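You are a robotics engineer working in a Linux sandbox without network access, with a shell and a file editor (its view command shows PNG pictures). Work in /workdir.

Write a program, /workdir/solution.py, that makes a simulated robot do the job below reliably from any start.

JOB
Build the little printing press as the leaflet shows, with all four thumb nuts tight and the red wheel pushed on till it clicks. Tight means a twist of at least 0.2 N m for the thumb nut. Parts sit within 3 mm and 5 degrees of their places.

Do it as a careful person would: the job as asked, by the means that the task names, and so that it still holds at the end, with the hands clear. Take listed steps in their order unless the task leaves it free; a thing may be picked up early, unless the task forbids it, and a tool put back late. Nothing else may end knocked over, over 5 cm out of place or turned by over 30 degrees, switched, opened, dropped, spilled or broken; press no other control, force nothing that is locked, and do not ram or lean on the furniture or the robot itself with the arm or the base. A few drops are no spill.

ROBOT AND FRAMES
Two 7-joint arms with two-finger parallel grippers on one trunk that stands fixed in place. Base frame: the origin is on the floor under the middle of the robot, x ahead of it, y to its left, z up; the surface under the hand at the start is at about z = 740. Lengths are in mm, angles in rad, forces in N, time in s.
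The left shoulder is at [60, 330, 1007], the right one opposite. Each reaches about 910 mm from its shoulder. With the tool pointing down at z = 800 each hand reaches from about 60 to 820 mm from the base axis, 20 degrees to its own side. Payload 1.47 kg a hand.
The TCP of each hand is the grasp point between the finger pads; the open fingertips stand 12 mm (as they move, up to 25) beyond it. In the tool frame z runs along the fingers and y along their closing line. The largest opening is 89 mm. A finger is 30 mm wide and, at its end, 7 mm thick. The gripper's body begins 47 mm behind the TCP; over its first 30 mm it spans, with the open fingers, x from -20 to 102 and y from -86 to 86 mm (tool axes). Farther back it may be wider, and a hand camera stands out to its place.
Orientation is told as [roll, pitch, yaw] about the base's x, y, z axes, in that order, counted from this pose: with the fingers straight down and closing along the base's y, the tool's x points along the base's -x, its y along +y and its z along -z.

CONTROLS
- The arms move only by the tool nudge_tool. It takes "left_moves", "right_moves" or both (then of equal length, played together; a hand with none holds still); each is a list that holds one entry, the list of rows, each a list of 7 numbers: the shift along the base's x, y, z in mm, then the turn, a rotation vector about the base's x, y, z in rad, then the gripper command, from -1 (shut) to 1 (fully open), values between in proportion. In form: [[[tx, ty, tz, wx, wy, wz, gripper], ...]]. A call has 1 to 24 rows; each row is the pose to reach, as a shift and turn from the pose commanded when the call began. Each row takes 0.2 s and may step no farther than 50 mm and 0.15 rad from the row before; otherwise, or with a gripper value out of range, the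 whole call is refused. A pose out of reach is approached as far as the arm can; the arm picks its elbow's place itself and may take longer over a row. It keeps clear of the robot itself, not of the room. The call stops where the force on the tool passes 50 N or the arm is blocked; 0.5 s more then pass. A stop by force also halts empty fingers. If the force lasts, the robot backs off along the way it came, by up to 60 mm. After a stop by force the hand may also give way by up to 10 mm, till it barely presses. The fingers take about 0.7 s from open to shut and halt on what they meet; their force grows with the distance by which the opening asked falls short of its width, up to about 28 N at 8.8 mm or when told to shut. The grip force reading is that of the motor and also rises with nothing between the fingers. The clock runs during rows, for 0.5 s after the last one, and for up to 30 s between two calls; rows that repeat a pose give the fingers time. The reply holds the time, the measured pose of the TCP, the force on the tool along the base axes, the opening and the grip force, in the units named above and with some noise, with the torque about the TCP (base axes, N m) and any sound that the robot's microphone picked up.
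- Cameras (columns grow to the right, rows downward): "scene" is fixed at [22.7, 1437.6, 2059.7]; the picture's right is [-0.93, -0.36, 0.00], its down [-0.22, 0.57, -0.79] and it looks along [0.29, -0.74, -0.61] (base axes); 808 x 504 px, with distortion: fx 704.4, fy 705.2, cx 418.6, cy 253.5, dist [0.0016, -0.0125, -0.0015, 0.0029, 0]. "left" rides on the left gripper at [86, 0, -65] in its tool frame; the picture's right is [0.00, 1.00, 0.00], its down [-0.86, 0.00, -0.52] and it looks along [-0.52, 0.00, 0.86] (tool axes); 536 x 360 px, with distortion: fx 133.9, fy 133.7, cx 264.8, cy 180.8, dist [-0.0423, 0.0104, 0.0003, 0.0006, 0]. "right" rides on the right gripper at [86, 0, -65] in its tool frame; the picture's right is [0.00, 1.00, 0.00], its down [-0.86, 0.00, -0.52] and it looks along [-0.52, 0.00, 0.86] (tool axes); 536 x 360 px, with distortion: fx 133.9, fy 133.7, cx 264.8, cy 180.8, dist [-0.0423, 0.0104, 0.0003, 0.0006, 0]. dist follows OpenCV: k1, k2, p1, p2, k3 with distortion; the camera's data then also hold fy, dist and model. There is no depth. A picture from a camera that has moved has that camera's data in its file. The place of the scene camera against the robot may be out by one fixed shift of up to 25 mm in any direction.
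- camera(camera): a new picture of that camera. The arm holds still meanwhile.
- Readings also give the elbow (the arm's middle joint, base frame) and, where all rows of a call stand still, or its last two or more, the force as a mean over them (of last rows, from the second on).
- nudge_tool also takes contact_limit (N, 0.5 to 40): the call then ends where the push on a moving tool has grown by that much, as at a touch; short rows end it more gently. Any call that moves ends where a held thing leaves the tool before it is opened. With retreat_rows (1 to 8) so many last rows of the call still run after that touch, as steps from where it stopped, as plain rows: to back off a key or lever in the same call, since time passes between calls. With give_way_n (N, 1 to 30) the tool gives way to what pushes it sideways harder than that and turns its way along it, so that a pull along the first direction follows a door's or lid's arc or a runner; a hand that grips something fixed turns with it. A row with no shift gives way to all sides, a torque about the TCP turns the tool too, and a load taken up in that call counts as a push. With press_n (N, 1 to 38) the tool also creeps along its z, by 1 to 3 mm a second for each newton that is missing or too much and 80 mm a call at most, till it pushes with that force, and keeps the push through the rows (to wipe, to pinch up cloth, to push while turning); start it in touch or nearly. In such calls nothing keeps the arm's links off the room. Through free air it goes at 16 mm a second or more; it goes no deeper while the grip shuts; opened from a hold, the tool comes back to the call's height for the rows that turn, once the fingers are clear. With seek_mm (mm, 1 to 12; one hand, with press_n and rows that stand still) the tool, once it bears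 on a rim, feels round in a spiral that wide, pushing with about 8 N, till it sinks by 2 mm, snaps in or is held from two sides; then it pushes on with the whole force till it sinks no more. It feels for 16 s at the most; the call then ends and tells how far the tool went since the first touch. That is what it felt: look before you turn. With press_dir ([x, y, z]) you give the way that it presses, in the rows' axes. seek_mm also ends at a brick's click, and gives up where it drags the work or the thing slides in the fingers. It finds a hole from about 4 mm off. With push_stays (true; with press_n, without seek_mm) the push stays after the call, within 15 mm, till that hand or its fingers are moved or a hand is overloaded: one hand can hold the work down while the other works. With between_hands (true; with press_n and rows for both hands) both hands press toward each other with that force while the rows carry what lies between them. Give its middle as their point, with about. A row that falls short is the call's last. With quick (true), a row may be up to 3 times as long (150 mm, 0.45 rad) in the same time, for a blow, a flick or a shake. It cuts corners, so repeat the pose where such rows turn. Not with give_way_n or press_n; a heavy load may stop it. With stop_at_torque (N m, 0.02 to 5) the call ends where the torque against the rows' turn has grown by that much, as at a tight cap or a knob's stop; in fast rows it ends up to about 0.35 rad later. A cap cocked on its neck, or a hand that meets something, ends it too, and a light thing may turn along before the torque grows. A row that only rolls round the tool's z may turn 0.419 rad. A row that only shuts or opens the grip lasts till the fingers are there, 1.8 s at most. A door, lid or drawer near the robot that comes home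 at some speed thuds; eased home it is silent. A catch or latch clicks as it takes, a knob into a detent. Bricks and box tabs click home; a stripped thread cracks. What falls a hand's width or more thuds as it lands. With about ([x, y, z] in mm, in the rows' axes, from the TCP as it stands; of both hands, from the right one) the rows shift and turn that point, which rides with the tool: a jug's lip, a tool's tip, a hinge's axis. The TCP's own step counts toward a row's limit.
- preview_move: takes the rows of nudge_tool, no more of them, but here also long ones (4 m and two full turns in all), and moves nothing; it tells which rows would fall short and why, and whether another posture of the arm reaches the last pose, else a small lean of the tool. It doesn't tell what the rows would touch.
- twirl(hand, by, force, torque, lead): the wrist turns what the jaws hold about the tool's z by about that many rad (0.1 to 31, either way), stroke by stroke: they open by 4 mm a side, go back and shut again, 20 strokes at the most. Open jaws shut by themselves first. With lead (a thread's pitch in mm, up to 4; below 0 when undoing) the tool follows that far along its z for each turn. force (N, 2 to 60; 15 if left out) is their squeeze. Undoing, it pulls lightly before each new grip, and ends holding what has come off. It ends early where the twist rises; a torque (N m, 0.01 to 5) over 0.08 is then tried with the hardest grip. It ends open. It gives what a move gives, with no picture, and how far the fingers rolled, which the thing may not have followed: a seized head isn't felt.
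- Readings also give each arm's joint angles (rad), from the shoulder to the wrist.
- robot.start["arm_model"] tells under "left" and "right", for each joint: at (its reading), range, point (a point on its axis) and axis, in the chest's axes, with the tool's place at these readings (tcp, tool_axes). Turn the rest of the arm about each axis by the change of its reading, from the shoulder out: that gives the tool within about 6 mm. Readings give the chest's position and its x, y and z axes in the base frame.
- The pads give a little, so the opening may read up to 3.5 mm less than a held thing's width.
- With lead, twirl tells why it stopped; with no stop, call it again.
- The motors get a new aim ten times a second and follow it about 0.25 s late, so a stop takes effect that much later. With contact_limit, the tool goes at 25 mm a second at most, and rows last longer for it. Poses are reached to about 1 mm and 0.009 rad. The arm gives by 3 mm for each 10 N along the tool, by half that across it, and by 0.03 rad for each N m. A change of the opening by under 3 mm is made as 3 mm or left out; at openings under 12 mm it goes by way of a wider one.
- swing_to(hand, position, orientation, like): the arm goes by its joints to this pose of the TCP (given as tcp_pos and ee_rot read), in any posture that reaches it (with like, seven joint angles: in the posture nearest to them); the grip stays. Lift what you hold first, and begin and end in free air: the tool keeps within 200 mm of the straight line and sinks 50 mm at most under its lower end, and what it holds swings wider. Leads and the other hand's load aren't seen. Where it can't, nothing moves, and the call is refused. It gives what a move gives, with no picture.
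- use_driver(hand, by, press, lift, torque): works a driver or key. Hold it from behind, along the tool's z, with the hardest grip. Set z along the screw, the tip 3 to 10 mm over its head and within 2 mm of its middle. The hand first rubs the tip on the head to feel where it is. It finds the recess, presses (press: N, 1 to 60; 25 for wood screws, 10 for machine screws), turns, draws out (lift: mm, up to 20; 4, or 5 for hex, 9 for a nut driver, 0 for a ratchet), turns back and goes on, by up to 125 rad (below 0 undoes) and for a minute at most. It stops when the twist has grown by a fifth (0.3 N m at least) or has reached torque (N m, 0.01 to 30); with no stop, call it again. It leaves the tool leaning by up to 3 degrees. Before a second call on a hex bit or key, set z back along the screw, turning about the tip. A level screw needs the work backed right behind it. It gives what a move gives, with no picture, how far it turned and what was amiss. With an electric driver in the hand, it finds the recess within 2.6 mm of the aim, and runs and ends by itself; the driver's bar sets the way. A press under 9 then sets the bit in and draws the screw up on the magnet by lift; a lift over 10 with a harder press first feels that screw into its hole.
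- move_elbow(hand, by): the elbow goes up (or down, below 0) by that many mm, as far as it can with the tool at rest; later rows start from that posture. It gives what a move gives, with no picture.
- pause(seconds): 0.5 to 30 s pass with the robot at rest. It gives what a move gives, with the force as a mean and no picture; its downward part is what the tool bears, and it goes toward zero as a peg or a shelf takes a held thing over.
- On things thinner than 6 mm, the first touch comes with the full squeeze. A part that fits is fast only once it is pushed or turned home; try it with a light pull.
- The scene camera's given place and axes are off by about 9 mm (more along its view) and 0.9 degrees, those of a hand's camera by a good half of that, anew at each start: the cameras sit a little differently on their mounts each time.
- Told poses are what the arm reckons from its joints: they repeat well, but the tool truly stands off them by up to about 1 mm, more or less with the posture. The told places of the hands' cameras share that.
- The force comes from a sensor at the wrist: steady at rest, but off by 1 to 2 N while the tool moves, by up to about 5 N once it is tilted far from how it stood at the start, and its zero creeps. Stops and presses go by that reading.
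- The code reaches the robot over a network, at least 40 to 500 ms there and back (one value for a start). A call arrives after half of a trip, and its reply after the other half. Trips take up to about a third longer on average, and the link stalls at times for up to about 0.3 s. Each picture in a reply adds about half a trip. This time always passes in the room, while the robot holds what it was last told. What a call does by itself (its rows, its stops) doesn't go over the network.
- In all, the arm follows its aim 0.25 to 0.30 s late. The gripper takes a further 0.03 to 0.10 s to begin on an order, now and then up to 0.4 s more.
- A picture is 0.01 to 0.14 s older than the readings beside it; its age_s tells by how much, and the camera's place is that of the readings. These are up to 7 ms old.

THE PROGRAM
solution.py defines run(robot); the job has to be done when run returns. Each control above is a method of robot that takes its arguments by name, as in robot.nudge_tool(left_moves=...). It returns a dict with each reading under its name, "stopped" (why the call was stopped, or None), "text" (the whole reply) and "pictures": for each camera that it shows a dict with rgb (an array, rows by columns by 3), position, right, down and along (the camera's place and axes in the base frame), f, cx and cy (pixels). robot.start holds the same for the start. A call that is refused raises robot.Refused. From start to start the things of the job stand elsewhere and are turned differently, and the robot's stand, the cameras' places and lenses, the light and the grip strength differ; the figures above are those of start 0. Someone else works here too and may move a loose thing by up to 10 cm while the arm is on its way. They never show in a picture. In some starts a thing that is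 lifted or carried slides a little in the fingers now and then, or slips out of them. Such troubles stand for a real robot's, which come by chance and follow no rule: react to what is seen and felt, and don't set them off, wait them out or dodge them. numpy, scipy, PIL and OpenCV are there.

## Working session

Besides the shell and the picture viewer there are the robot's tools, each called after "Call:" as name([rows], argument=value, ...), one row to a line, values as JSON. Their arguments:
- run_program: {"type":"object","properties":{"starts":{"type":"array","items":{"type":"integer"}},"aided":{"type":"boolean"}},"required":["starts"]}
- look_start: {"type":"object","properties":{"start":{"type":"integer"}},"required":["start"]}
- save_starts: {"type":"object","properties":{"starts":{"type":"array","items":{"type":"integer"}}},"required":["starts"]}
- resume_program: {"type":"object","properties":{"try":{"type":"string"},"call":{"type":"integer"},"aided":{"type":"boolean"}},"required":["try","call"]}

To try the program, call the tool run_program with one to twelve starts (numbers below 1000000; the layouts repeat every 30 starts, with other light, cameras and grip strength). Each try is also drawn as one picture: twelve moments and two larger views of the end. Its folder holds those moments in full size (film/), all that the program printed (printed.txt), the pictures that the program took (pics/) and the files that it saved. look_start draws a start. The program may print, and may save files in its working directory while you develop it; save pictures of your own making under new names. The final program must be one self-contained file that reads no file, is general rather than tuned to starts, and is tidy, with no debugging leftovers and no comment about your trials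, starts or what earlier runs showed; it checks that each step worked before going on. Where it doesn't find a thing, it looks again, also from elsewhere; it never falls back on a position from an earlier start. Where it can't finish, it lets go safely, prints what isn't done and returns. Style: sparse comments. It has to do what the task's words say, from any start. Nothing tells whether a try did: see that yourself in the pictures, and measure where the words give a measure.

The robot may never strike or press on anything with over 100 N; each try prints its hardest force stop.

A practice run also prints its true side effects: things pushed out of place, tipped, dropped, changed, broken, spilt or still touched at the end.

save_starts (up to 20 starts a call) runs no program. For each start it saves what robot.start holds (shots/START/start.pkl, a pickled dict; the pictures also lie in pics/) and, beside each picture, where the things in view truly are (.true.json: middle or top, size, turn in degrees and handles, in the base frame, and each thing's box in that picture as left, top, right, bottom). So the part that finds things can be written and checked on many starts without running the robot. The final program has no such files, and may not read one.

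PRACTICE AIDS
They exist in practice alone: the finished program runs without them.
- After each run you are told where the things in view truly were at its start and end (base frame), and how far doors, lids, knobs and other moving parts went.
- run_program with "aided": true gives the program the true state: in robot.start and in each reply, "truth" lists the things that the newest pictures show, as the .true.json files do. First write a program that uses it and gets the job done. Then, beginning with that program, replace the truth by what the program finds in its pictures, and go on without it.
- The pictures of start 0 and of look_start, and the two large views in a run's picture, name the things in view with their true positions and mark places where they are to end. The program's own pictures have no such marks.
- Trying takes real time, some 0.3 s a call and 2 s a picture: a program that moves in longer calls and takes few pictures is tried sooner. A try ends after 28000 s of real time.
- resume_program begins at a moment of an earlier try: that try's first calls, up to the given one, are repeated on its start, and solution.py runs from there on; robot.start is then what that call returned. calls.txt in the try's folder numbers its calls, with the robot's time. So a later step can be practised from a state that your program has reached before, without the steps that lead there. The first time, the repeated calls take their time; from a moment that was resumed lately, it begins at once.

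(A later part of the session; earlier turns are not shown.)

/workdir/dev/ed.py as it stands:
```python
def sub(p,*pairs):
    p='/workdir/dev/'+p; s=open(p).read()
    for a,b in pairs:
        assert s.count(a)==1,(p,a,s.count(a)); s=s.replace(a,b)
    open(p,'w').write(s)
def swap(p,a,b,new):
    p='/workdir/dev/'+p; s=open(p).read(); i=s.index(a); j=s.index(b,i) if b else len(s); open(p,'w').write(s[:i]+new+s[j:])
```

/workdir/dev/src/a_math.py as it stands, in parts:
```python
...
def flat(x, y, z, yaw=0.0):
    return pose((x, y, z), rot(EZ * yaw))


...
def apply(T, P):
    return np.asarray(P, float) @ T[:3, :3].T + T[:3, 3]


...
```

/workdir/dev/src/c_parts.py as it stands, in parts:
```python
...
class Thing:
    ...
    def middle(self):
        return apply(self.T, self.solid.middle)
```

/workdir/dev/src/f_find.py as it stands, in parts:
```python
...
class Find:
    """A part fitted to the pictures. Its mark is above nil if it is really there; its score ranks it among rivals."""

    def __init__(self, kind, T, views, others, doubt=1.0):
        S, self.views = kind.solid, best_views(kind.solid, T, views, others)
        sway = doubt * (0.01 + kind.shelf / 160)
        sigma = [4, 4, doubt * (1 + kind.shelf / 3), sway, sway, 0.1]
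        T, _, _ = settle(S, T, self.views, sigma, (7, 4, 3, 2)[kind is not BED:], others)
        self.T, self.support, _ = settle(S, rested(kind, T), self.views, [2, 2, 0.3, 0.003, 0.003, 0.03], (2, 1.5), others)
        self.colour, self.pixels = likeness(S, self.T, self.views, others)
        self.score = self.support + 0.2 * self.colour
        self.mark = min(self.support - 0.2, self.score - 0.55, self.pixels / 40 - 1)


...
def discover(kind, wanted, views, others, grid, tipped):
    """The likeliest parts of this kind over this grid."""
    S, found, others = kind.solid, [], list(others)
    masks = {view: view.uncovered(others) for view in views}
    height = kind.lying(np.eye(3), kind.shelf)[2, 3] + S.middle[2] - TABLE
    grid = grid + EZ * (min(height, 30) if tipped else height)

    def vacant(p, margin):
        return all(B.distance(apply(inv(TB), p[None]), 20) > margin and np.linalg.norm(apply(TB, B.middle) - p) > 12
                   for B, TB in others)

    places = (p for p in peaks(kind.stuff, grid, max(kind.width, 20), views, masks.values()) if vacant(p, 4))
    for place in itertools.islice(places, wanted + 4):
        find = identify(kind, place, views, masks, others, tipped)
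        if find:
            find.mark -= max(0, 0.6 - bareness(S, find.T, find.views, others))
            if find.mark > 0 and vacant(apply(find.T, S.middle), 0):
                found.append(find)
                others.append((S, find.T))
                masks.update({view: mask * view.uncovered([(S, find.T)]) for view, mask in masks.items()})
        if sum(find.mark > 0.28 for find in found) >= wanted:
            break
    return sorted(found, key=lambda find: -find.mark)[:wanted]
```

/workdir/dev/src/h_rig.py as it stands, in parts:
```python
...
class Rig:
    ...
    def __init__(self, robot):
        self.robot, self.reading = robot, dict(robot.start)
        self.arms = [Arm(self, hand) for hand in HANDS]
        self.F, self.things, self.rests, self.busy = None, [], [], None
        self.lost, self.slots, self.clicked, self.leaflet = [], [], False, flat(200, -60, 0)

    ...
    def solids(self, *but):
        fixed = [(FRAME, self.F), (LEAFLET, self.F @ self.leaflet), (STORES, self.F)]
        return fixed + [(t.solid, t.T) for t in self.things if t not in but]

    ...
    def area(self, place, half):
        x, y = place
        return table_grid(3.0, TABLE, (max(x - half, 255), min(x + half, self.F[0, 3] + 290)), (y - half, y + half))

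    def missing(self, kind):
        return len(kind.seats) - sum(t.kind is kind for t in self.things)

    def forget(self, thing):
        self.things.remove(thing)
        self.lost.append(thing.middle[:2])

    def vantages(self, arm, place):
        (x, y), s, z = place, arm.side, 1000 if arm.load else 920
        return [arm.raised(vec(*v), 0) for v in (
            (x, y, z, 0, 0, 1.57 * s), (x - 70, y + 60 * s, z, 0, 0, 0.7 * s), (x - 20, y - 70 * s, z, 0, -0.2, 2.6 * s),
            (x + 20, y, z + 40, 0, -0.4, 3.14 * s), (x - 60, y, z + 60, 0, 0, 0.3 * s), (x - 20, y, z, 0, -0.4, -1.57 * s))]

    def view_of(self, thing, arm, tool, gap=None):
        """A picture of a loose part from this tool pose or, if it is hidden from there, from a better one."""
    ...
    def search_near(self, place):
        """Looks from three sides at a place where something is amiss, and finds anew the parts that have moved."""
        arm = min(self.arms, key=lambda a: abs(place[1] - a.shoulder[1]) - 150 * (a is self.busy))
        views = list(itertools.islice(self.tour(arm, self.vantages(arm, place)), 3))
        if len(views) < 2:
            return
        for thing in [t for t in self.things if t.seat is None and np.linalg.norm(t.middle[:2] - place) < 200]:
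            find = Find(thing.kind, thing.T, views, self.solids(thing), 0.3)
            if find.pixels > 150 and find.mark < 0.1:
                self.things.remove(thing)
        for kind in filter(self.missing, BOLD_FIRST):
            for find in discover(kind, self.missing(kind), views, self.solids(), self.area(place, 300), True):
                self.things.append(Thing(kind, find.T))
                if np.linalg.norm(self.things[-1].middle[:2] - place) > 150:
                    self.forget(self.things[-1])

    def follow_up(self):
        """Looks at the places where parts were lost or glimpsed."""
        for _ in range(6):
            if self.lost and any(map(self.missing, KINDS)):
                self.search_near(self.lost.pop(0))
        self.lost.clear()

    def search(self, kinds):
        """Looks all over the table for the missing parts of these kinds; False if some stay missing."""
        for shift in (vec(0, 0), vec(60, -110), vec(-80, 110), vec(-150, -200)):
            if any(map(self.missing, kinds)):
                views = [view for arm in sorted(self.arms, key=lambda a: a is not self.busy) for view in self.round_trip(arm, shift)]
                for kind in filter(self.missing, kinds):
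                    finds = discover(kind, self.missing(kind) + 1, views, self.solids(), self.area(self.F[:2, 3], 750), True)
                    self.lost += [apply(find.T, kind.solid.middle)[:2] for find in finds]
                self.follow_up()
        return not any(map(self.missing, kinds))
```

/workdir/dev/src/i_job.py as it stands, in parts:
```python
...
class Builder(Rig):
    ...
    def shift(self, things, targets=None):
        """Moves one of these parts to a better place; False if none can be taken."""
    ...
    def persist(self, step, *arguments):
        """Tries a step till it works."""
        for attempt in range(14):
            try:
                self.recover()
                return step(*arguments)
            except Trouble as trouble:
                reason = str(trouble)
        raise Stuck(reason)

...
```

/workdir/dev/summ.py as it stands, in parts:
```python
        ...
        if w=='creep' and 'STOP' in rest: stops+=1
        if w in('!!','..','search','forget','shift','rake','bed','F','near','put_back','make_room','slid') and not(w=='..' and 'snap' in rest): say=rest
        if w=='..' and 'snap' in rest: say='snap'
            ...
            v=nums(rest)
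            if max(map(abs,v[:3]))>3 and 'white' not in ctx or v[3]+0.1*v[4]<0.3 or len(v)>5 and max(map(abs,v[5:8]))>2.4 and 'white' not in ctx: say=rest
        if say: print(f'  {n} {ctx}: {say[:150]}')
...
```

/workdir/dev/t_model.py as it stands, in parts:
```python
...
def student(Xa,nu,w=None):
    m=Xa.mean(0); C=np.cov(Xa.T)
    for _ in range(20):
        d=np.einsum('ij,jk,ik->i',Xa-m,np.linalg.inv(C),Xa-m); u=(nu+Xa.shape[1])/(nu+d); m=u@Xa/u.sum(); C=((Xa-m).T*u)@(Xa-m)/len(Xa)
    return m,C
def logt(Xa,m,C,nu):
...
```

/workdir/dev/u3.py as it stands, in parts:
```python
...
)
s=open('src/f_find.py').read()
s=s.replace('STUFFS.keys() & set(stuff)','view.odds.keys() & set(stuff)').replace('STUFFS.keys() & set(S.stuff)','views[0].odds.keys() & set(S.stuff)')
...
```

View /workdir/pics/a.png

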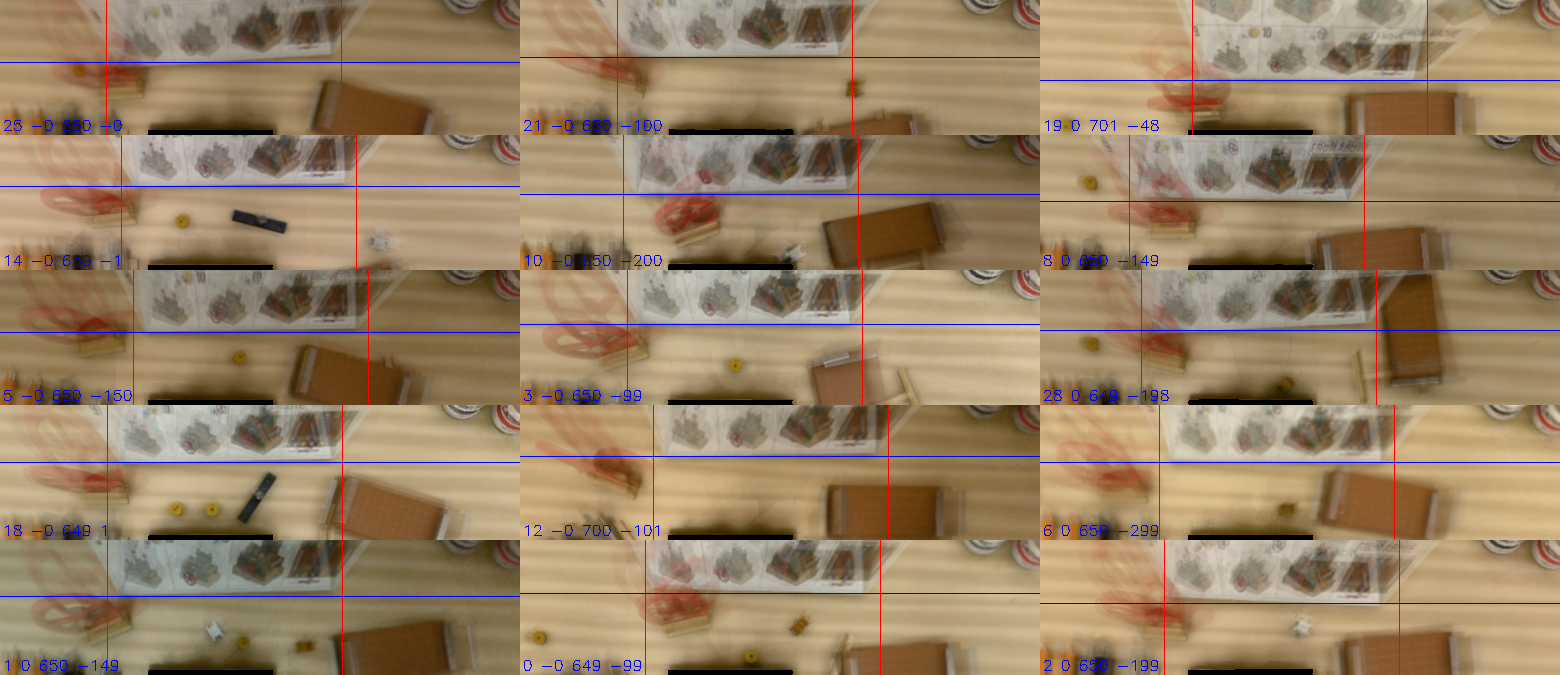

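```bash
cd /workdir/dev; python - <<'E'
from ed import *
sub('src/h_rig.py',('self.lost, self.slots, self.clicked, self.leaflet = [], [], False, flat(200, -60, 0)',
'self.lost, self.letdowns, self.slots, self.clicked, self.leaflet = [], [], [], False, flat(200, -60, 0)'),
('''        self.lost.append(thing.middle[:2])
''','''        self.lost.append(thing.middle[:2])
        self.letdowns.append(thing)

    def candidates(self, kind, wanted, views, grid):
        """The likeliest parts of this kind, leaving out places where it has often been sought in vain."""
        vain = [t.middle for t in self.letdowns if t.kind is kind]
        finds = [Thing(kind, find.T) for find in discover(kind, wanted + len(vain) // 3, views, self.solids(), grid, True)]
        return [t for t in finds if sum(np.linalg.norm(t.middle - place) < 40 for place in vain) < 3][:wanted]
'''),
('''            for find in discover(kind, self.missing(kind), views, self.solids(), self.area(place, 300), True):
                self.things.append(Thing(kind, find.T))
                if np.linalg.norm(self.things[-1].middle[:2] - place) > 150:
                    self.forget(self.things[-1])
''','''            for thing in self.candidates(kind, self.missing(kind), views, self.area(place, 300)):
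                self.things.append(thing)
                if np.linalg.norm(thing.middle[:2] - place) > 150:
                    self.forget(thing)
'''),
('''                    finds = discover(kind, self.missing(kind) + 1, views, self.solids(), self.area(self.F[:2, 3], 750), True)
                    self.lost += [apply(find.T, kind.solid.middle)[:2] for find in finds]
                self.follow_up()
''','''                    things = self.candidates(kind, self.missing(kind) + 1, views, self.area(self.F[:2, 3], 750))
                    self.lost += [thing.middle[:2] for thing in things]
                self.follow_up()
                if shift[0] > 0:
                    self.letdowns.clear()
'''))
sub('src/f_find.py',('if find.mark > 0 and vacant','if find.mark > 0.08 and vacant'),('Its mark is above nil if','Its mark is well above nil if'))
sub('src/i_job.py',('for attempt in range(14):\n            try:\n                self.recover','for _ in range(20):\n            try:\n                self.recover'))
E
cat build.py; export OMP_NUM_THREADS=1 OPENBLAS_NUM_THREADS=1; (timeout 560 python sim.py "range(0,30,2)" > o0.txt 2>&1 & timeout 560 python sim.py "range(1,30,2)" > o1.txt 2>&1; wait); cat o0.txt o1.txt | cut -c1-130
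```

```text
import sys,glob
parts=[f for f in sorted(glob.glob('/workdir/dev/src/*.py'))]
extra=sys.argv[1:]
txt=''.join(open(f).read() for f in parts)+''.join('\n\n'+open('/workdir/dev/'+f).read() for f in extra)
open('/workdir/solution.py','w').write(txt)
compile(txt,'solution.py','exec'); print(len(txt.splitlines()),'lines')
0 ok cpu 26 takes 20 swings 11 troubles 0 stroke 19
2 ok cpu 22 takes 20 swings 3 troubles 0 stroke 19
4 ok cpu 24 takes 19 swings 10 troubles 0 stroke 18
6 ok cpu 16 takes 18 swings 12 troubles 0 stroke 19
8 ok cpu 18 takes 18 swings 9 troubles 0 stroke 19
10 ok cpu 20 takes 19 swings 9 troubles 0 stroke 19
12 ok cpu 23 takes 18 swings 11 troubles 0 stroke 12
14 ok cpu 22 takes 19 swings 9 troubles 0 stroke 18
16 ok cpu 22 takes 20 swings 16 troubles 0 stroke 19
18 ok cpu 27 takes 23 swings 10 troubles 0 stroke 18
20 ok cpu 25 takes 18 swings 11 troubles 0 stroke 19
22 ok cpu 21 takes 18 swings 12 troubles 0 stroke 18
24 ok cpu 29 takes 19 swings 9 troubles 0 stroke 19
26 ok cpu 20 takes 19 swings 9 troubles 0 stroke 19
28 ok cpu 20 takes 21 swings 11 troubles 0 stroke 19
1 ok cpu 23 takes 22 swings 8 troubles 0 stroke 19
3 ok cpu 27 takes 20 swings 15 troubles 0 stroke 19
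5 ok cpu 22 takes 19 swings 10 troubles 0 stroke 19
7 ok cpu 23 takes 19 swings 10 troubles 0 stroke 19
9 ok cpu 23 takes 19 swings 8 troubles 0 stroke 18
11 ok cpu 20 takes 18 swings 9 troubles 0 stroke 19
13 ok cpu 23 takes 18 swings 10 troubles 0 stroke 18
15 ok cpu 23 takes 18 swings 12 troubles 0 stroke 19
17 ok cpu 26 takes 18 swings 9 troubles 0 stroke 17
19 ok cpu 20 takes 18 swings 15 troubles 0 stroke 11
21 ok cpu 25 takes 18 swings 10 troubles 0 stroke 19
23 ok cpu 19 takes 18 swings 11 troubles 0 stroke 17
25 ok cpu 19 takes 18 swings 7 troubles 0 stroke 18
27 ok cpu 24 takes 18 swings 10 troubles 0 stroke 19
29 ok cpu 19 takes 18 swings 9 troubles 0 stroke 17
```

```bash
cd /workdir/dev; python build.py xlog.py
```

```text
2005 lines
```

Call:
run_program(starts=[64,67,71,73,75,76,77,79], aided=true)

```text
start 64: the program ran to its end; ended at 1688 s after 619 calls; force stops 0; side effects: none; picture: runs/027_start64/film.png
truly, at the start (base frame, mm): bronze bearing middle [414.0, -6.0, 750.0], turned -87.0 degrees; black bridge middle [432.0, -318.0, 753.0], turned 94.0 degrees; bronze bearing middle [460.0, -34.0, 750.0], turned -63.0 degrees; white bearing middle [539.0, -257.0, 753.0], turned -122.0 degrees; black bridge middle [591.0, -201.0, 753.0], turned -92.0 degrees; drive roller middle [646.0, 185.0, 766.0], turned -75.0 degrees; dark top roller middle [640.0, 262.0, 768.0], turned -75.0 degrees; orange guide roller middle [622.0, 326.0, 757.0], turned -75.0 degrees; orange guide roller middle [609.0, 374.0, 757.0], turned -75.0 degrees; brown press bed middle [728.0, -261.0, 767.0], turned -89.0 degrees; thumb nut middle [783.0, 424.0, 747.0], turned 155.0 degrees; thumb nut middle [519.0, 55.0, 747.0], turned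 -87.0 degrees; thumb nut middle [502.0, 248.0, 747.0], turned 60.0 degrees; thumb nut middle [446.0, 199.0, 747.0], turned 48.0 degrees; red hand wheel middle [794.0, 80.0, 798.0], turned -93.0 degrees
truly, at the end (base frame, mm): bronze bearing middle [590.0, 0.0, 801.0], turned -90.0 degrees; white bearing middle [710.0, 1.0, 853.0], turned 90.0 degrees; black bridge middle [590.0, 1.0, 881.0], turned 90.0 degrees; white bearing middle [590.0, 0.0, 853.0], turned -90.0 degrees; black bridge middle [710.0, 1.0, 881.0], turned 91.0 degrees; drive roller middle [636.0, 0.0, 804.0], turned -90.0 degrees; dark top roller middle [650.0, 1.0, 848.0], turned 90.0 degrees; orange guide roller middle [651.0, -80.0, 813.0], turned 90.0 degrees; orange guide roller middle [649.0, 80.0, 813.0], turned -90.0 degrees; brown press bed middle [650.0, 1.0, 833.0], turned -90.0 degrees; thumb nut middle [710.0, 42.0, 883.0], turned 58.0 degrees; thumb nut middle [590.0, 42.0, 883.0], turned 16.0 degrees; thumb nut middle [710.0, -42.0, 883.0], turned 10.0 degrees; thumb nut middle [590.0, -42.0, 883.0], turned -134.0 degrees; red hand wheel middle [551.0, 1.0, 804.0], turned -90.0 degrees; roller rest middle [636.0, 276.0, 748.0], turned -75.0 degrees

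start 67: the program ran to its end; ended at 1970 s after 673 calls; force stops 0; side effects: none; picture: runs/027_start67/film.png
truly, at the start (base frame, mm): bronze bearing middle [464.0, -455.0, 750.0], turned -98.0 degrees; white bearing middle [429.0, -175.0, 753.0], turned -111.0 degrees; black bridge middle [445.0, -381.0, 753.0], turned -153.0 degrees; white bearing middle [539.0, -63.0, 753.0], turned 51.0 degrees; black bridge middle [513.0, -311.0, 753.0], turned 178.0 degrees; drive roller middle [658.0, 144.0, 766.0], turned -98.0 degrees; dark top roller middle [682.0, 217.0, 768.0], turned -98.0 degrees; orange guide roller middle [691.0, 283.0, 757.0], turned -98.0 degrees; orange guide roller middle [698.0, 333.0, 757.0], turned -98.0 degrees; brown press bed middle [758.0, -334.0, 767.0], turned -79.0 degrees; thumb nut middle [463.0, -107.0, 747.0], turned -57.0 degrees; thumb nut middle [609.0, 61.0, 747.0], turned -147.0 degrees; thumb nut middle [534.0, 14.0, 747.0], turned -83.0 degrees; thumb nut middle [499.0, 242.0, 747.0], turned -98.0 degrees; red hand wheel middle [805.0, 76.0, 798.0], turned -79.0 degrees; roller rest middle [684.0, 232.0, 748.0], turned -98.0 degrees
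truly, at the end (base frame, mm): bronze bearing middle [590.0, -100.0, 801.0], turned -90.0 degrees; white bearing middle [710.0, -100.0, 853.0], turned -90.0 degrees; black bridge middle [710.0, -101.0, 881.0], turned 90.0 degrees; white bearing middle [590.0, -100.0, 853.0], turned 90.0 degrees; black bridge middle [590.0, -99.0, 881.0], turned -90.0 degrees; drive roller middle [637.0, -100.0, 804.0], turned -90.0 degrees; dark top roller middle [651.0, -99.0, 848.0], turned 90.0 degrees; orange guide roller middle [650.0, -180.0, 813.0], turned 90.0 degrees; orange guide roller middle [651.0, -20.0, 813.0], turned 90.0 degrees; brown press bed middle [650.0, -100.0, 833.0], turned -90.0 degrees; thumb nut middle [710.0, -58.0, 883.0], turned 65.0 degrees; thumb nut middle [590.0, -142.0, 883.0], turned -28.0 degrees; thumb nut middle [710.0, -142.0, 883.0], turned -56.0 degrees; thumb nut middle [590.0, -58.0, 883.0], turned 75.0 degrees; red hand wheel middle [561.0, -100.0, 804.0], turned -90.0 degrees

start 71: the program ran to its end; ended at 3689 s after 1569 calls; force stops 0; side effects: none; picture: runs/027_start71/film.png
truly, at the start (base frame, mm): bronze bearing middle [433.0, -80.0, 750.0], turned -5.0 degrees; white bearing middle [724.0, -572.0, 753.0], turned 16.0 degrees; black bridge middle [430.0, -256.0, 753.0], turned -46.0 degrees; bronze bearing middle [517.0, -506.0, 750.0], turned -110.0 degrees; white bearing middle [613.0, -534.0, 753.0], turned 44.0 degrees; black bridge middle [502.0, -391.0, 753.0], turned 56.0 degrees; drive roller middle [672.0, 83.0, 766.0], turned -88.0 degrees; dark top roller middle [683.0, 158.0, 768.0], turned -88.0 degrees; orange guide roller middle [681.0, 225.0, 757.0], turned -88.0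 degrees; orange guide roller middle [679.0, 275.0, 757.0], turned -88.0 degrees; brown press bed middle [678.0, -359.0, 767.0], turned -116.0 degrees; thumb nut middle [783.0, -81.0, 747.0], turned -140.0 degrees; thumb nut middle [542.0, 286.0, 747.0], turned 132.0 degrees; thumb nut middle [504.0, 45.0, 747.0], turned -54.0 degrees; thumb nut middle [415.0, 118.0, 747.0], turned 22.0 degrees; red hand wheel middle [817.0, 92.0, 798.0], turned -114.0 degrees
truly, at the end (base frame, mm): bronze bearing middle [590.0, -100.0, 801.0], turned -90.0 degrees; white bearing middle [710.0, -100.0, 853.0], turned 90.0 degrees; black bridge middle [710.0, -100.0, 881.0], turned -90.0 degrees; bronze bearing middle [710.0, -100.0, 801.0], turned -90.0 degrees; white bearing middle [590.0, -100.0, 853.0], turned 90.0 degrees; black bridge middle [590.0, -99.0, 881.0], turned 90.0 degrees; drive roller middle [635.0, -100.0, 804.0], turned -90.0 degrees; dark top roller middle [651.0, -100.0, 848.0], turned 90.0 degrees; orange guide roller middle [650.0, -20.0, 813.0], turned 90.0 degrees; orange guide roller middle [650.0, -180.0, 813.0], turned 90.0 degrees; brown press bed middle [651.0, -99.0, 833.0], turned 90.0 degrees; thumb nut middle [797.0, 30.0, 747.0], turned -91.0 degrees; thumb nut middle [710.0, -142.0, 883.0], turned 94.0 degrees; thumb nut middle [564.0, -176.0, 752.0], turned -72.0 degrees; thumb nut middle [710.0, -58.0, 883.0], turned -61.0 degrees; red hand wheel middle [432.0, -9.0, 792.0], turned -90.0 degrees
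Not finished: no thumb nut can be taken.
Not done: thumb nut 3, thumb nut 4, wheel 1

start 73: the program ran to its end; ended at 1578 s after 547 calls; force stops 0; side effects: none; picture: runs/027_start73/film.png
truly, at the start (base frame, mm): bronze bearing middle [551.0, -233.0, 750.0], turned 56.0 degrees; white bearing middle [433.0, -68.0, 753.0], turned 99.0 degrees; black bridge middle [505.0, -34.0, 753.0], turned 72.0 degrees; bronze bearing middle [681.0, -370.0, 750.0], turned -64.0 degrees; white bearing middle [530.0, -147.0, 753.0], turned -149.0 degrees; black bridge middle [462.0, -353.0, 753.0], turned 165.0 degrees; drive roller middle [656.0, 220.0, 766.0], turned -76.0 degrees; dark top roller middle [651.0, 296.0, 768.0], turned -76.0 degrees; orange guide roller middle [635.0, 361.0, 757.0], turned -76.0 degrees; orange guide roller middle [622.0, 410.0, 757.0], turned -76.0 degrees; brown press bed middle [718.0, -211.0, 764.0], turned 174.0 degrees; thumb nut middle [399.0, 261.0, 747.0], turned 175.0 degrees; thumb nut middle [441.0, 39.0, 747.0], turned 145.0 degrees; thumb nut middle [415.0, 322.0, 747.0], turned 109.0 degrees; thumb nut middle [510.0, 147.0, 747.0], turned 46.0 degrees; red hand wheel middle [826.0, 228.0, 798.0], turned -72.0 degrees
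truly, at the end (base frame, mm): bronze bearing middle [590.0, 0.0, 801.0], turned 90.0 degrees; white bearing middle [590.0, 0.0, 853.0], turned 90.0 degrees; black bridge middle [590.0, 0.0, 881.0], turned 90.0 degrees; white bearing middle [710.0, 0.0, 853.0], turned -90.0 degrees; black bridge middle [710.0, -1.0, 881.0], turned -90.0 degrees; drive roller middle [635.0, 0.0, 804.0], turned -90.0 degrees; dark top roller middle [650.0, 0.0, 848.0], turned 90.0 degrees; orange guide roller middle [650.0, -80.0, 813.0], turned -90.0 degrees; orange guide roller middle [650.0, 80.0, 813.0], turned -90.0 degrees; brown press bed middle [651.0, 0.0, 833.0], turned -90.0 degrees; thumb nut middle [590.0, 42.0, 883.0], turned 3.0 degrees; thumb nut middle [710.0, 42.0, 883.0], turned -98.0 degrees; thumb nut middle [590.0, -42.0, 883.0], turned -63.0 degrees; thumb nut middle [710.0, -42.0, 883.0], turned 112.0 degrees; red hand wheel middle [559.0, 1.0, 804.0], turned -90.0 degrees; roller rest middle [647.0, 311.0, 748.0], turned -76.0 degrees

start 75: the program ran to its end; ended at 1733 s after 569 calls; force stops 0; side effects: none; picture: runs/027_start75/film.png
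truly, at the start (base frame, mm): bronze bearing middle [537.0, -96.0, 750.0], turned 177.0 degrees; white bearing middle [468.0, -474.0, 753.0], turned 84.0 degrees; black bridge middle [538.0, -273.0, 753.0], turned 135.0 degrees; bronze bearing middle [423.0, -89.0, 750.0], turned -12.0 degrees; white bearing middle [661.0, -498.0, 753.0], turned -62.0 degrees; black bridge middle [385.0, -462.0, 753.0], turned 58.0 degrees; drive roller middle [660.0, 147.0, 766.0], turned -60.0 degrees; dark top roller middle [635.0, 219.0, 768.0], turned -60.0 degrees; orange guide roller middle [601.0, 277.0, 757.0], turned -60.0 degrees; orange guide roller middle [575.0, 320.0, 757.0], turned -60.0 degrees; brown press bed middle [753.0, -415.0, 767.0], turned -91.0 degrees; thumb nut middle [482.0, -54.0, 747.0], turned 82.0 degrees; thumb nut middle [482.0, -140.0, 747.0], turned -24.0 degrees; thumb nut middle [426.0, -24.0, 747.0], turned 28.0 degrees; thumb nut middle [890.0, 143.0, 747.0], turned 154.0 degrees; red hand wheel middle [814.0, 100.0, 798.0], turned -76.0 degrees
truly, at the end (base frame, mm): bronze bearing middle [590.0, -100.0, 801.0], turned -90.0 degrees; white bearing middle [590.0, -100.0, 853.0], turned 90.0 degrees; black bridge middle [591.0, -99.0, 881.0], turned 90.0 degrees; white bearing middle [710.0, -100.0, 853.0], turned -90.0 degrees; black bridge middle [711.0, -100.0, 881.0], turned 90.0 degrees; drive roller middle [637.0, -100.0, 804.0], turned -90.0 degrees; dark top roller middle [651.0, -100.0, 848.0], turned -90.0 degrees; orange guide roller middle [651.0, -20.0, 813.0], turned -90.0 degrees; orange guide roller middle [650.0, -180.0, 813.0], turned -90.0 degrees; brown press bed middle [651.0, -99.0, 833.0], turned -90.0 degrees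; thumb nut middle [710.0, -58.0, 883.0], turned -168.0 degrees; thumb nut middle [590.0, -58.0, 883.0], turned 150.0 degrees; thumb nut middle [710.0, -142.0, 883.0], turned 145.0 degrees; thumb nut middle [590.0, -142.0, 883.0], turned 34.0 degrees; red hand wheel middle [561.0, -100.0, 804.0], turned -90.0 degrees

start 76: the program ran to its end; ended at 1798 s after 635 calls; force stops 0; side effects: none; picture: runs/027_start76/film.png
truly, at the start (base frame, mm): bronze bearing middle [623.0, -98.0, 750.0], turned 58.0 degrees; white bearing middle [483.0, -164.0, 753.0], turned -9.0 degrees; black bridge middle [480.0, -31.0, 753.0], turned -164.0 degrees; bronze bearing middle [489.0, -224.0, 750.0], turned 157.0 degrees; white bearing middle [595.0, -191.0, 753.0], turned -112.0 degrees; black bridge middle [560.0, -378.0, 753.0], turned 68.0 degrees; drive roller middle [654.0, 286.0, 766.0], turned -73.0 degrees; dark top roller middle [646.0, 362.0, 768.0], turned -73.0 degrees; orange guide roller middle [626.0, 426.0, 757.0], turned -73.0 degrees; orange guide roller middle [612.0, 474.0, 757.0], turned -73.0 degrees; brown press bed middle [736.0, -225.0, 763.0], turned -77.0 degrees; thumb nut middle [508.0, 106.0, 747.0], turned -112.0 degrees; thumb nut middle [791.0, 119.0, 747.0], turned 158.0 degrees; thumb nut middle [760.0, 504.0, 747.0], turned 115.0 degrees; thumb nut middle [511.0, 412.0, 747.0], turned 61.0 degrees; red hand wheel middle [794.0, 252.0, 798.0], turned -110.0 degrees
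truly, at the end (base frame, mm): bronze bearing middle [590.0, 100.0, 801.0], turned 90.0 degrees; white bearing middle [710.0, 100.0, 853.0], turned -90.0 degrees; black bridge middle [710.0, 101.0, 881.0], turned 90.0 degrees; white bearing middle [590.0, 100.0, 853.0], turned -90.0 degrees; black bridge middle [590.0, 100.0, 881.0], turned 90.0 degrees; drive roller middle [637.0, 100.0, 804.0], turned -90.0 degrees; dark top roller middle [651.0, 100.0, 848.0], turned -90.0 degrees; orange guide roller middle [651.0, 20.0, 813.0], turned 90.0 degrees; orange guide roller middle [650.0, 180.0, 813.0], turned -90.0 degrees; brown press bed middle [650.0, 100.0, 833.0], turned 90.0 degrees; thumb nut middle [590.0, 58.0, 883.0], turned -39.0 degrees; thumb nut middle [710.0, 142.0, 883.0], turned -37.0 degrees; thumb nut middle [710.0, 58.0, 883.0], turned 34.0 degrees; thumb nut middle [590.0, 142.0, 883.0], turned -94.0 degrees; red hand wheel middle [561.0, 101.0, 804.0], turned -90.0 degrees; roller rest middle [641.0, 377.0, 748.0], turned -73.0 degrees

start 77: the program ran to its end; ended at 1574 s after 570 calls; force stops 0; side effects: none; picture: runs/027_start77/film.png
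truly, at the start (base frame, mm): bronze bearing middle [538.0, 13.0, 750.0], turned 6.0 degrees; white bearing middle [503.0, -129.0, 753.0], turned -127.0 degrees; black bridge middle [412.0, 34.0, 753.0], turned -70.0 degrees; bronze bearing middle [384.0, -211.0, 750.0], turned -106.0 degrees; white bearing middle [455.0, -321.0, 753.0], turned -132.0 degrees; black bridge middle [545.0, -269.0, 753.0], turned 143.0 degrees; drive roller middle [633.0, 169.0, 766.0], turned -101.0 degrees; dark top roller middle [661.0, 240.0, 768.0], turned -101.0 degrees; orange guide roller middle [673.0, 306.0, 757.0], turned -101.0 degrees; orange guide roller middle [682.0, 355.0, 757.0], turned -101.0 degrees; brown press bed middle [817.0, -407.0, 760.0], turned 6.0 degrees; thumb nut middle [488.0, 403.0, 747.0], turned 179.0 degrees; thumb nut middle [469.0, 289.0, 747.0], turned -24.0 degrees; thumb nut middle [428.0, -118.0, 747.0], turned -30.0 degrees; thumb nut middle [501.0, 126.0, 747.0], turned 10.0 degrees; red hand wheel middle [794.0, 136.0, 798.0], turned -65.0 degrees
truly, at the end (base frame, mm): bronze bearing middle [590.0, -50.0, 801.0], turned -90.0 degrees; white bearing middle [710.0, -50.0, 853.0], turned 90.0 degrees; black bridge middle [711.0, -51.0, 881.0], turned -90.0 degrees; white bearing middle [590.0, -50.0, 853.0], turned 90.0 degrees; black bridge middle [591.0, -49.0, 881.0], turned 90.0 degrees; drive roller middle [637.0, -50.0, 804.0], turned -90.0 degrees; dark top roller middle [651.0, -50.0, 848.0], turned 90.0 degrees; orange guide roller middle [651.0, 30.0, 813.0], turned 90.0 degrees; orange guide roller middle [651.0, -130.0, 813.0], turned 90.0 degrees; brown press bed middle [651.0, -50.0, 833.0], turned 90.0 degrees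; thumb nut middle [590.0, -8.0, 883.0], turned 15.0 degrees; thumb nut middle [590.0, -92.0, 883.0], turned 153.0 degrees; thumb nut middle [710.0, -8.0, 883.0], turned 139.0 degrees; thumb nut middle [710.0, -92.0, 883.0], turned 105.0 degrees; red hand wheel middle [561.0, -51.0, 804.0], turned -90.0 degrees

start 79: the program ran to its end; ended at 2404 s after 862 calls; force stops 0; side effects: none; picture: runs/027_start79/film.png
truly, at the start (base frame, mm): bronze bearing middle [533.0, -229.0, 750.0], turned 31.0 degrees; white bearing middle [583.0, -161.0, 753.0], turned 17.0 degrees; black bridge middle [530.0, -65.0, 753.0], turned 81.0 degrees; bronze bearing middle [632.0, -233.0, 750.0], turned 59.0 degrees; white bearing middle [550.0, -488.0, 753.0], turned -8.0 degrees; black bridge middle [510.0, -378.0, 753.0], turned 56.0 degrees; drive roller middle [629.0, 169.0, 766.0], turned -94.0 degrees; dark top roller middle [649.0, 242.0, 768.0], turned -94.0 degrees; orange guide roller middle [654.0, 309.0, 757.0], turned -94.0 degrees; orange guide roller middle [658.0, 359.0, 757.0], turned -94.0 degrees; brown press bed middle [785.0, -346.0, 767.0], turned -88.0 degrees; thumb nut middle [495.0, 262.0, 747.0], turned 34.0 degrees; thumb nut middle [565.0, 42.0, 747.0], turned -21.0 degrees; thumb nut middle [777.0, 316.0, 747.0], turned 127.0 degrees; thumb nut middle [544.0, 289.0, 747.0], turned -20.0 degrees; red hand wheel middle [812.0, 54.0, 798.0], turned -87.0 degrees
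truly, at the end (base frame, mm): bronze bearing middle [640.0, -50.0, 801.0], turned 90.0 degrees; white bearing middle [640.0, -50.0, 853.0], turned -90.0 degrees; black bridge middle [761.0, -49.0, 881.0], turned -90.0 degrees; bronze bearing middle [760.0, -50.0, 801.0], turned 90.0 degrees; black bridge middle [640.0, -49.0, 881.0], turned 90.0 degrees; drive roller middle [687.0, -50.0, 804.0], turned -90.0 degrees; dark top roller middle [701.0, -50.0, 848.0], turned 90.0 degrees; orange guide roller middle [700.0, -130.0, 813.0], turned -90.0 degrees; orange guide roller middle [700.0, 30.0, 813.0], turned -90.0 degrees; brown press bed middle [699.0, -50.0, 833.0], turned -90.0 degrees; thumb nut middle [495.0, 263.0, 747.0], turned 18.0 degrees; thumb nut middle [565.0, 42.0, 747.0], turned -21.0 degrees; thumb nut middle [760.0, -8.0, 886.0], turned 45.0 degrees; thumb nut middle [545.0, 289.0, 747.0], turned -18.0 degrees; red hand wheel middle [812.0, 54.0, 798.0], turned -87.0 degrees
Not finished: the thumb nut does not go in.
Not done: thumb nut 1, thumb nut 2, thumb nut 3, thumb nut 4, wheel 1
```

```bash
cd /workdir/dev; python - <<'E'
from ed import *
sub('summ.py',("if w in('!!','..','search','forget','shift','rake','bed','F','near','put_back','make_room','slid') and","if w in('!!','..','search','rake','bed','near','put_back','make_room') and"),
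("if max(map(abs,v[:3]))>3 and 'white' not in ctx or","if max(map(abs,v[:3]))>3+2*('bronze' in ctx) and 'white' not in ctx or"))
E
python summ.py 027 | cut -c1-170 | awk '/^==/{n=0} n++<22'; tail -42 /workdir/runs/027_start64/log.txt | cut -c1-170
```

```text
== 027_start64  619   1688 end; cpu 48
  128 mount guide roller 1: .. nudge_tool stop= stopped in row 8 (left hand): the held thing left the tool; the commanded pose is now the measured one heard= thud  [('lef
  128 mount guide roller 1: !! Trouble the guide roller slipped
  135 mount guide roller 1: near [623. 308.] ['top roller@[641. 261. 768.] lie0 truth-est [-0.8 -0.4  0.5]', 'guide roller@[598. 319. 757.] lie0 truth-est [-1.   0.   0.1
  175 centre_bed: bed [  0.    0.8   0.    0.1   0.1 180. ] truth-est [ 0.8 -0.2  0.1]
  614 push_home wheel: snap
  615 push_home wheel: .. nudge_tool stop= None heard= pop  [('left', array([520.,   1., 810.]), array([-0.,  1., -1.]))]
  618 centre_bed: bed [  0.    0.8   0.    0.1   0.1 180. ] truth-est [-0.2 -0.2  0.1]
  tighten calls [43, 70, 56, 42]
== 027_start67  673   1970 end; cpu 52
  114 mount guide roller 0: gauge [ 2.   0.3 -3.8] 0.76 2.7 truth-est [ 0.4 -0.  -0.1]
  158 centre_bed: bed [  0.    0.7   0.    0.   -0.1 180. ] truth-est [-0.5 -0.7 -0. ]
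  169 mount top roller 0: load 0.34 [-0.2  0.2  0.  -0.  -0.5 -0.1] truth-est [-1.  -0.4  0.2]
  428 mount thumb nut 2: !! Trouble the thumb nut was missed
  436 mount thumb nut 2: near [499. 243.] ['thumb nut@[507. 316. 747.] lie0 truth-est [-0.4 -0.9 -0.5]'] missing []
  632 mount wheel 0: examine 0.09 [ 0.8  0.6  0.4  0.  -0.  -0.4] truth-est [-0.7 -0.5 -0.1]
  666 push_home wheel: snap
  670 centre_bed: bed [  0.    0.3   0.    0.   -0.1 180. ] truth-est [-0.5 -0.3 -0. ]
  tighten calls [55, 44, 81, 79]
== 027_start71 1569   3689 end; cpu 263
  27 : rake thumb nut@[783. -82. 747.]
  42 : examine 0.1 [-9.8  0.5  0.2  0.   0.   2. ] truth-est [-0.5  0.3 -0.5]
  50 : examine 0.34 [-3.2  6.   0.  -0.  -0.   1.9] truth-est [ 0.1  0.3 -0.5]
  58 : examine 0.63 [-6.3  7.2  0.  -0.   0.  -2.8] truth-est [ 0.4  0.3 -0.6]
  58 : put_back right
  72 : !! Trouble the thumb nut is not where it was
  82 : near [784.   1.] ['wheel@[817.  92. 797.] lie0 truth-est [0.6 0.2 0.9]', 'thumb nut@[785.  -0. 748.] lie0 truth-est [-0.6  1.  -0.5]'] missing []
  82 : rake thumb nut@[785.  -0. 748.]
  100 : examine 0.33 [ 2.9  6.6  0.   0.  -0.  -2.6] truth-est [-0.2  1.5 -0.5]
  100 : put_back left
  190 mount guide roller 1: !! Trouble the guide roller slipped
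  197 mount guide roller 1: near [679. 275.] ['top roller@[684. 158. 767.] lie4 truth-est [-1.   0.3  0.7]', 'guide roller@[679. 274. 757.] lie0 truth-est [-0.3  0.9  0.1
  238 centre_bed: bed [  0.    1.1   0.    0.1   0.1 180. ] truth-est [1.  0.4 0.1]
  275 mount white bearing 0: !! Trouble the white bearing was missed
  285 mount white bearing 0: near [ 612. -535.] ['white bearing@[ 723. -574.  753.] lie0 truth-est [0.9 1.6 0. ]', 'white bearing@[ 581. -492.  753.] lie180 truth-est [0.
  352 mount white bearing 1: near [399. -10.] ['thumb nut@[504.  44. 747.] lie0 truth-est [-0.1  0.6 -0.3]', 'white bearing@[398. -10. 749.] lie90 truth-est [ 0.4  0.6 -0
  374 mount white bearing 1: near [400. -11.] ['thumb nut@[504.  44. 747.] lie0 truth-est [-0.1  0.6 -0.3]', 'white bearing@[402. -29. 749.] lie90 truth-est [-0.1  0.4 -0
  396 mount white bearing 1: near [400. -10.] ['thumb nut@[504.  44. 747.] lie0 truth-est [-0.1  0.6 -0.3]'] missing ['white bearing']
  396 mount white bearing 1: search
  436 mount white bearing 1: near [ 840. -390.] [] missing ['white bearing']
  473 mount white bearing 1: near [ 841. -397.] [] missing ['white bearing']
== 027_start73  547   1578 end; cpu 51
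  119 mount bed 0: !! Trouble the bed lies otherwise
  146 centre_bed: bed [  0.    0.1   0.    0.    0.3 180. ] truth-est [ 0.6 -0.1 -0.1]
  542 push_home wheel: snap
  546 centre_bed: bed [  0.   -0.6   0.    0.    0.3 180. ] truth-est [ 0.6  0.7 -0.1]
  tighten calls [42, 44, 40, 40]
== 027_start75  569   1733 end; cpu 45
  140 centre_bed: bed [  0.    1.4   0.   -0.1   0.1 180. ] truth-est [-0.7 -1.   0. ]
  448 mount thumb nut 3: make_room thumb nut@[891. 144. 747.]
  564 push_home wheel: snap
  568 centre_bed: bed [  0.    1.1   0.   -0.1   0.1 180. ] truth-est [ 0.3 -0.7  0. ]
  tighten calls [49, 44, 42, 43]
== 027_start76  635   1798 end; cpu 50
  25 : rake thumb nut@[791. 119. 748.]
  29 : !! Trouble there is no free way
  29 : rake thumb nut@[791. 119. 748.]
  46 : examine 0.47 [-5.1  6.  -0.4 -0.  -0.   2.6] truth-est [ 0.3  1.4 -0.6]
  46 : put_back left
  175 mount bed 0: load 0.45 [ 0.6  0.3  5.6  0.7 -0.2 -0.6] truth-est [ 0.4 -0.8 -1.3]
  189 centre_bed: bed [  0.    0.1   0.    0.    0.  180. ] truth-est [ 0.3  1.1 -0. ]
  222 mount white bearing 0: !! Trouble the white bearing was missed
  229 mount white bearing 0: near [ 482. -165.] ['white bearing@[ 594. -191.  753.] lie0 truth-est [ 1.1 -0.4 -0.4]', 'white bearing@[ 566. -147.  753.] lie0 truth-est [ 
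  251 mount white bearing 0: load 0.64 [-0.8 -0.2  0.1  0.   0.  -0. ] truth-est [0.3 2.  0.3]
  629 push_home wheel: snap
  634 centre_bed: bed [  0.   -0.1   0.    0.    0.  180. ] truth-est [ 0.3  1.4 -0. ]
  tighten calls [44, 40, 51, 44]
== 027_start77  570   1574 end; cpu 44
  157 centre_bed: bed [  0.2   0.    0.    0.1  -0.  180. ] truth-est [1.1 0.3 0. ]
  548 mount wheel 0: gauge [ 0.8  0.9 -1.2] 0.77 3.0 truth-est [ 3.   1.3 -0. ]
  565 push_home wheel: snap
  569 centre_bed: bed [  0.2   0.2   0.    0.1  -0.  180. ] truth-est [1.1 0.1 0. ]
  tighten calls [43, 42, 48, 43]
== 027_start79  862   2404 end; cpu 64
  137 centre_bed: bed [  0.    0.6   0.   -0.1  -0.1 180. ] truth-est [-1.4 -2.1  0. ]
  148 mount top roller 0: load 0.31 [-0.4  0.2 -0.3  0.  -0.   0. ] truth-est [-0.3 -0.4 -0.2]
  154 mount top roller 0: gauge [ 0.6  0.4 -4.5] 0.41 2.4 truth-est [-0.4 -0.5  0. ]
  395 tighten thumb nut: !! Trouble the thumb nut does not get tight
  404 mount thumb nut 0: !! Trouble the hand was held up
  404 mount thumb nut 0: put_back right
  405 mount thumb nut 0: !! Trouble the arm was stopped on its way up
  405 mount thumb nut 0: put_back right
  406 mount thumb nut 0: !! Trouble the arm was stopped on its way up
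  406 mount thumb nut 0: put_back right
  407 mount thumb nut 0: !! Trouble the arm was stopped on its way up
  407 mount thumb nut 0: put_back right
  408 mount thumb nut 0: !! Trouble the arm was stopped on its way up
  408 mount thumb nut 0: put_back right
  409 mount thumb nut 0: !! Trouble the arm was stopped on its way
  409 mount thumb nut 0: put_back right
  410 mount thumb nut 0: !! Trouble the arm was stopped on its way
  410 mount thumb nut 0: put_back right
  411 mount thumb nut 0: !! Trouble the arm was stopped on its way
  411 mount thumb nut 0: put_back right
  412 mount thumb nut 0: !! Trouble the arm was stopped on its way
 459   1189 tighten thumb nut@[590.  42. 890.]
 459   1189   stroke left 19 [   0.   -0. -136.]
 461   1194   swing left
 463   1199   creep [-0.2 -0.1  0.2] [0.  0.1 0.4] 
 515   1388   tight
 515   1388 mount thumb nut 3
 515   1388   take <left thumb nut@[447. 199. 747.] w24.8 gap49 d0 [ -0.  -0. -87.]->[ -0.   0. 102.]>
 518   1395     examine 0.52 [-0.3 -0.1  0.2 -0.  -0.  -0. ] truth-est [-0.3  0.1 -0.3]
 519   1400     creep [0.5 0.6 0.2] [ 0.3 -0.6 -0.1] 
 521   1404     held gap 24.9 truth-est [-0.3 -0.9 27.7]
 521   1404   set_in <left thumb nut@[446. 199. 747.] w24.8 gap49 d0 [ -0.  -0. -87.]->[ -0.   0. 102.]> 3
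 525   1414     load 0.72 [-0.2 -0.  -0.2 -0.  -0.2 -0. ] truth-est [-0.2 -0.6 -0. ]
 525   1414     frame [ 0.5  0.1 -0. ]
 528   1419     creep [-0.6  0.2  1.4] [-0.1  0.   0.1] STOP
 531   1423 frame [ 0.5 -0.1 -0.1]
 531   1423 gauge [-0.9 -0.1 -0.1] 0.76 2.6 truth-est [-0.7 -0.7 -0.5]
 531   1423 tighten thumb nut@[591. -41. 889.]
 531   1423   stroke left 19 [   0.   -0. -144.]
 533   1430   creep [-0.  -0.5 -0.4] [0.1 0.1 0. ] 
 573   1604   tight
 573   1604 mount wheel 0
 573   1604   take <left wheel@[794.  80. 797.] w22.6 gap47 d0 [ -30.  -25. -177.]->[ -0. -25. 180.]>
 576   1610     examine 0.38 [-0.2 -0.9  0.6 -0.   0.   0.5] truth-est [-0.1  1.   0.4]
 577   1615     creep [-0.7 -0.7 -0.8] [-0.1  0.2  0.2] 
 579   1619     held gap 22.7 truth-est [-0.1  0.  27.4]
 579   1619   set_in <left wheel@[794.  79. 798.] w22.6 gap47 d0 [ -29.  -25. -176.]->[ -0. -25. 180.]> 0
 583   1628     load 0.61 [ 0.2 -0.2 -0.   0.2 -0.5 -0.5] truth-est [ 0.1  0.5 -0.1]
 583   1628     frame [ 0.4 -0.7  0.2]
 586   1633     creep [-0.5  0.  -0.3] [-0.6  0.  -0.3] 
 589   1637 frame [ 0.5 -0.6  0. ]
 589   1637 gauge [ 0.6 -0.1 -0.9] 0.61 2.9 truth-est [ 1.5 -1.5  0. ]
 589   1637 push_home wheel@[557.   0. 804.]
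 589   1637   push left [  0. -45.   0.]
 593   1649   creep [-1.3  0.  -0.3] [-2.5 -0.2  0.4] 
 614   1676   .. nudge_tool stop= None heard= snap  [('left', array([525.,  -1., 810.]), array([-36.,  11.,  12.]))]
 615   1678   .. nudge_tool stop= None heard= pop  [('left', array([520.,   1., 810.]), array([-0.,  1., -1.]))]
 615   1678   pushed
 615   1678 centre_bed
 618   1683   frame [ 0.2 -0.3  0.2]
 618   1683   gauge [ 0.2 -0.  -0.4] 0.57 2.6 truth-est [-0.2 -0.2  0.1]
 618   1683   bed [  0.    0.8   0.    0.1   0.1 180. ] truth-est [-0.2 -0.2  0.1]
 619   1688 end; cpu 48
```

```bash
cd /workdir/runs/027_start64; ls film; tail -12 calls.txt | cut -c1-260; grep -h "snap\|pop" ../02[1267]_*/log.txt | cut -c1-150; grep -h "push left\|push right" ../02[67]_*/log.txt | awk '{$1="";$2="";print}' | sort | uniq -c | sort -rn | head
```

```text
00_0s.png
01_50s.png
02_93s.png
03_156s.png
04_256s.png
05_402s.png
06_558s.png
07_771s.png
08_961s.png
09_1185s.png
10_1391s.png
11_1688s.png
608 1668.2 s nudge_tool
609 1669.4 s nudge_tool
610 1670.7 s nudge_tool
611 1672.0 s nudge_tool
612 1673.3 s nudge_tool
613 1674.6 s nudge_tool
614 1675.9 s nudge_tool
615 1677.5 s nudge_tool
616 1679.0 s nudge_tool
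617 1683.1 s nudge_tool
618 1683.2 s camera
619 1687.8 s nudge_tool
 599   1532   .. nudge_tool stop= None heard= snap  [('right', array([ 524., -199.,  803.]), array([-26.,  -3.,  11.]))]
 671   1850   .. nudge_tool stop= None heard= snap  [('left', array([524.,  -0., 800.]), array([-27.,   5.,   8.]))]
 658   2105   .. nudge_tool stop= None heard= snap  [('left', array([ 524., -102.,  809.]), array([-36.,  14.,  10.]))]
 572   1546   .. nudge_tool stop= None heard= snap  [('left', array([ 524., -152.,  811.]), array([-30.,  14.,   8.]))]
 622   1765   .. nudge_tool stop= None heard= snap  [('left', array([ 525., -152.,  810.]), array([-25.,  11.,   5.]))]
 571   1570   .. nudge_tool stop= None heard= snap  [('left', array([ 524., -202.,  809.]), array([-36.,  18.,  12.]))]
 658   1859   .. nudge_tool stop= None heard= snap  [('left', array([525.,  -2., 809.]), array([-32.,  10.,  12.]))]
 583   1711   .. nudge_tool stop= None heard= snap  [('left', array([ 523., -101.,  810.]), array([-35.,  14.,   8.]))]
 555   1601   .. nudge_tool stop= None heard= snap  [('left', array([523.,  -1., 810.]), array([-30.,   9.,  10.]))]
 614   1676   .. nudge_tool stop= None heard= snap  [('left', array([525.,  -1., 810.]), array([-36.,  11.,  12.]))]
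 615   1678   .. nudge_tool stop= None heard= pop  [('left', array([520.,   1., 810.]), array([-0.,  1., -1.]))]
 666   1955   .. nudge_tool stop= None heard= snap  [('left', array([ 523., -101.,  810.]), array([-32.,  16.,  11.]))]
 542   1567   .. nudge_tool stop= None heard= snap  [('left', array([525.,  -2., 810.]), array([-24.,   6.,   7.]))]
 564   1721   .. nudge_tool stop= None heard= snap  [('left', array([ 523., -101.,  810.]), array([-28.,  12.,  10.]))]
 629   1783   .. nudge_tool stop= None heard= snap  [('left', array([523.,  97., 806.]), array([-20.,   2.,   4.]))]
 565   1563   .. nudge_tool stop= None heard= snap  [('left', array([523., -52., 810.]), array([-22.,   8.,   8.]))]
     23   push left [ 0. -45. -180.]
     12   push right [ 0. 5. -180.]
     11   push left [ 0. -45. 0.]
      9   push right [ 0. -5. -180.]
      3   push left [ 0. -50. -180.]
      2   push right [ 0. -15. -180.]
      2   push right [ 0. -10. -180.]
      2   push left [ 0. 5. -180.]
      2   push left [ 0. -10. -180.]
      1   push left [ 0. -50. 0.]
```

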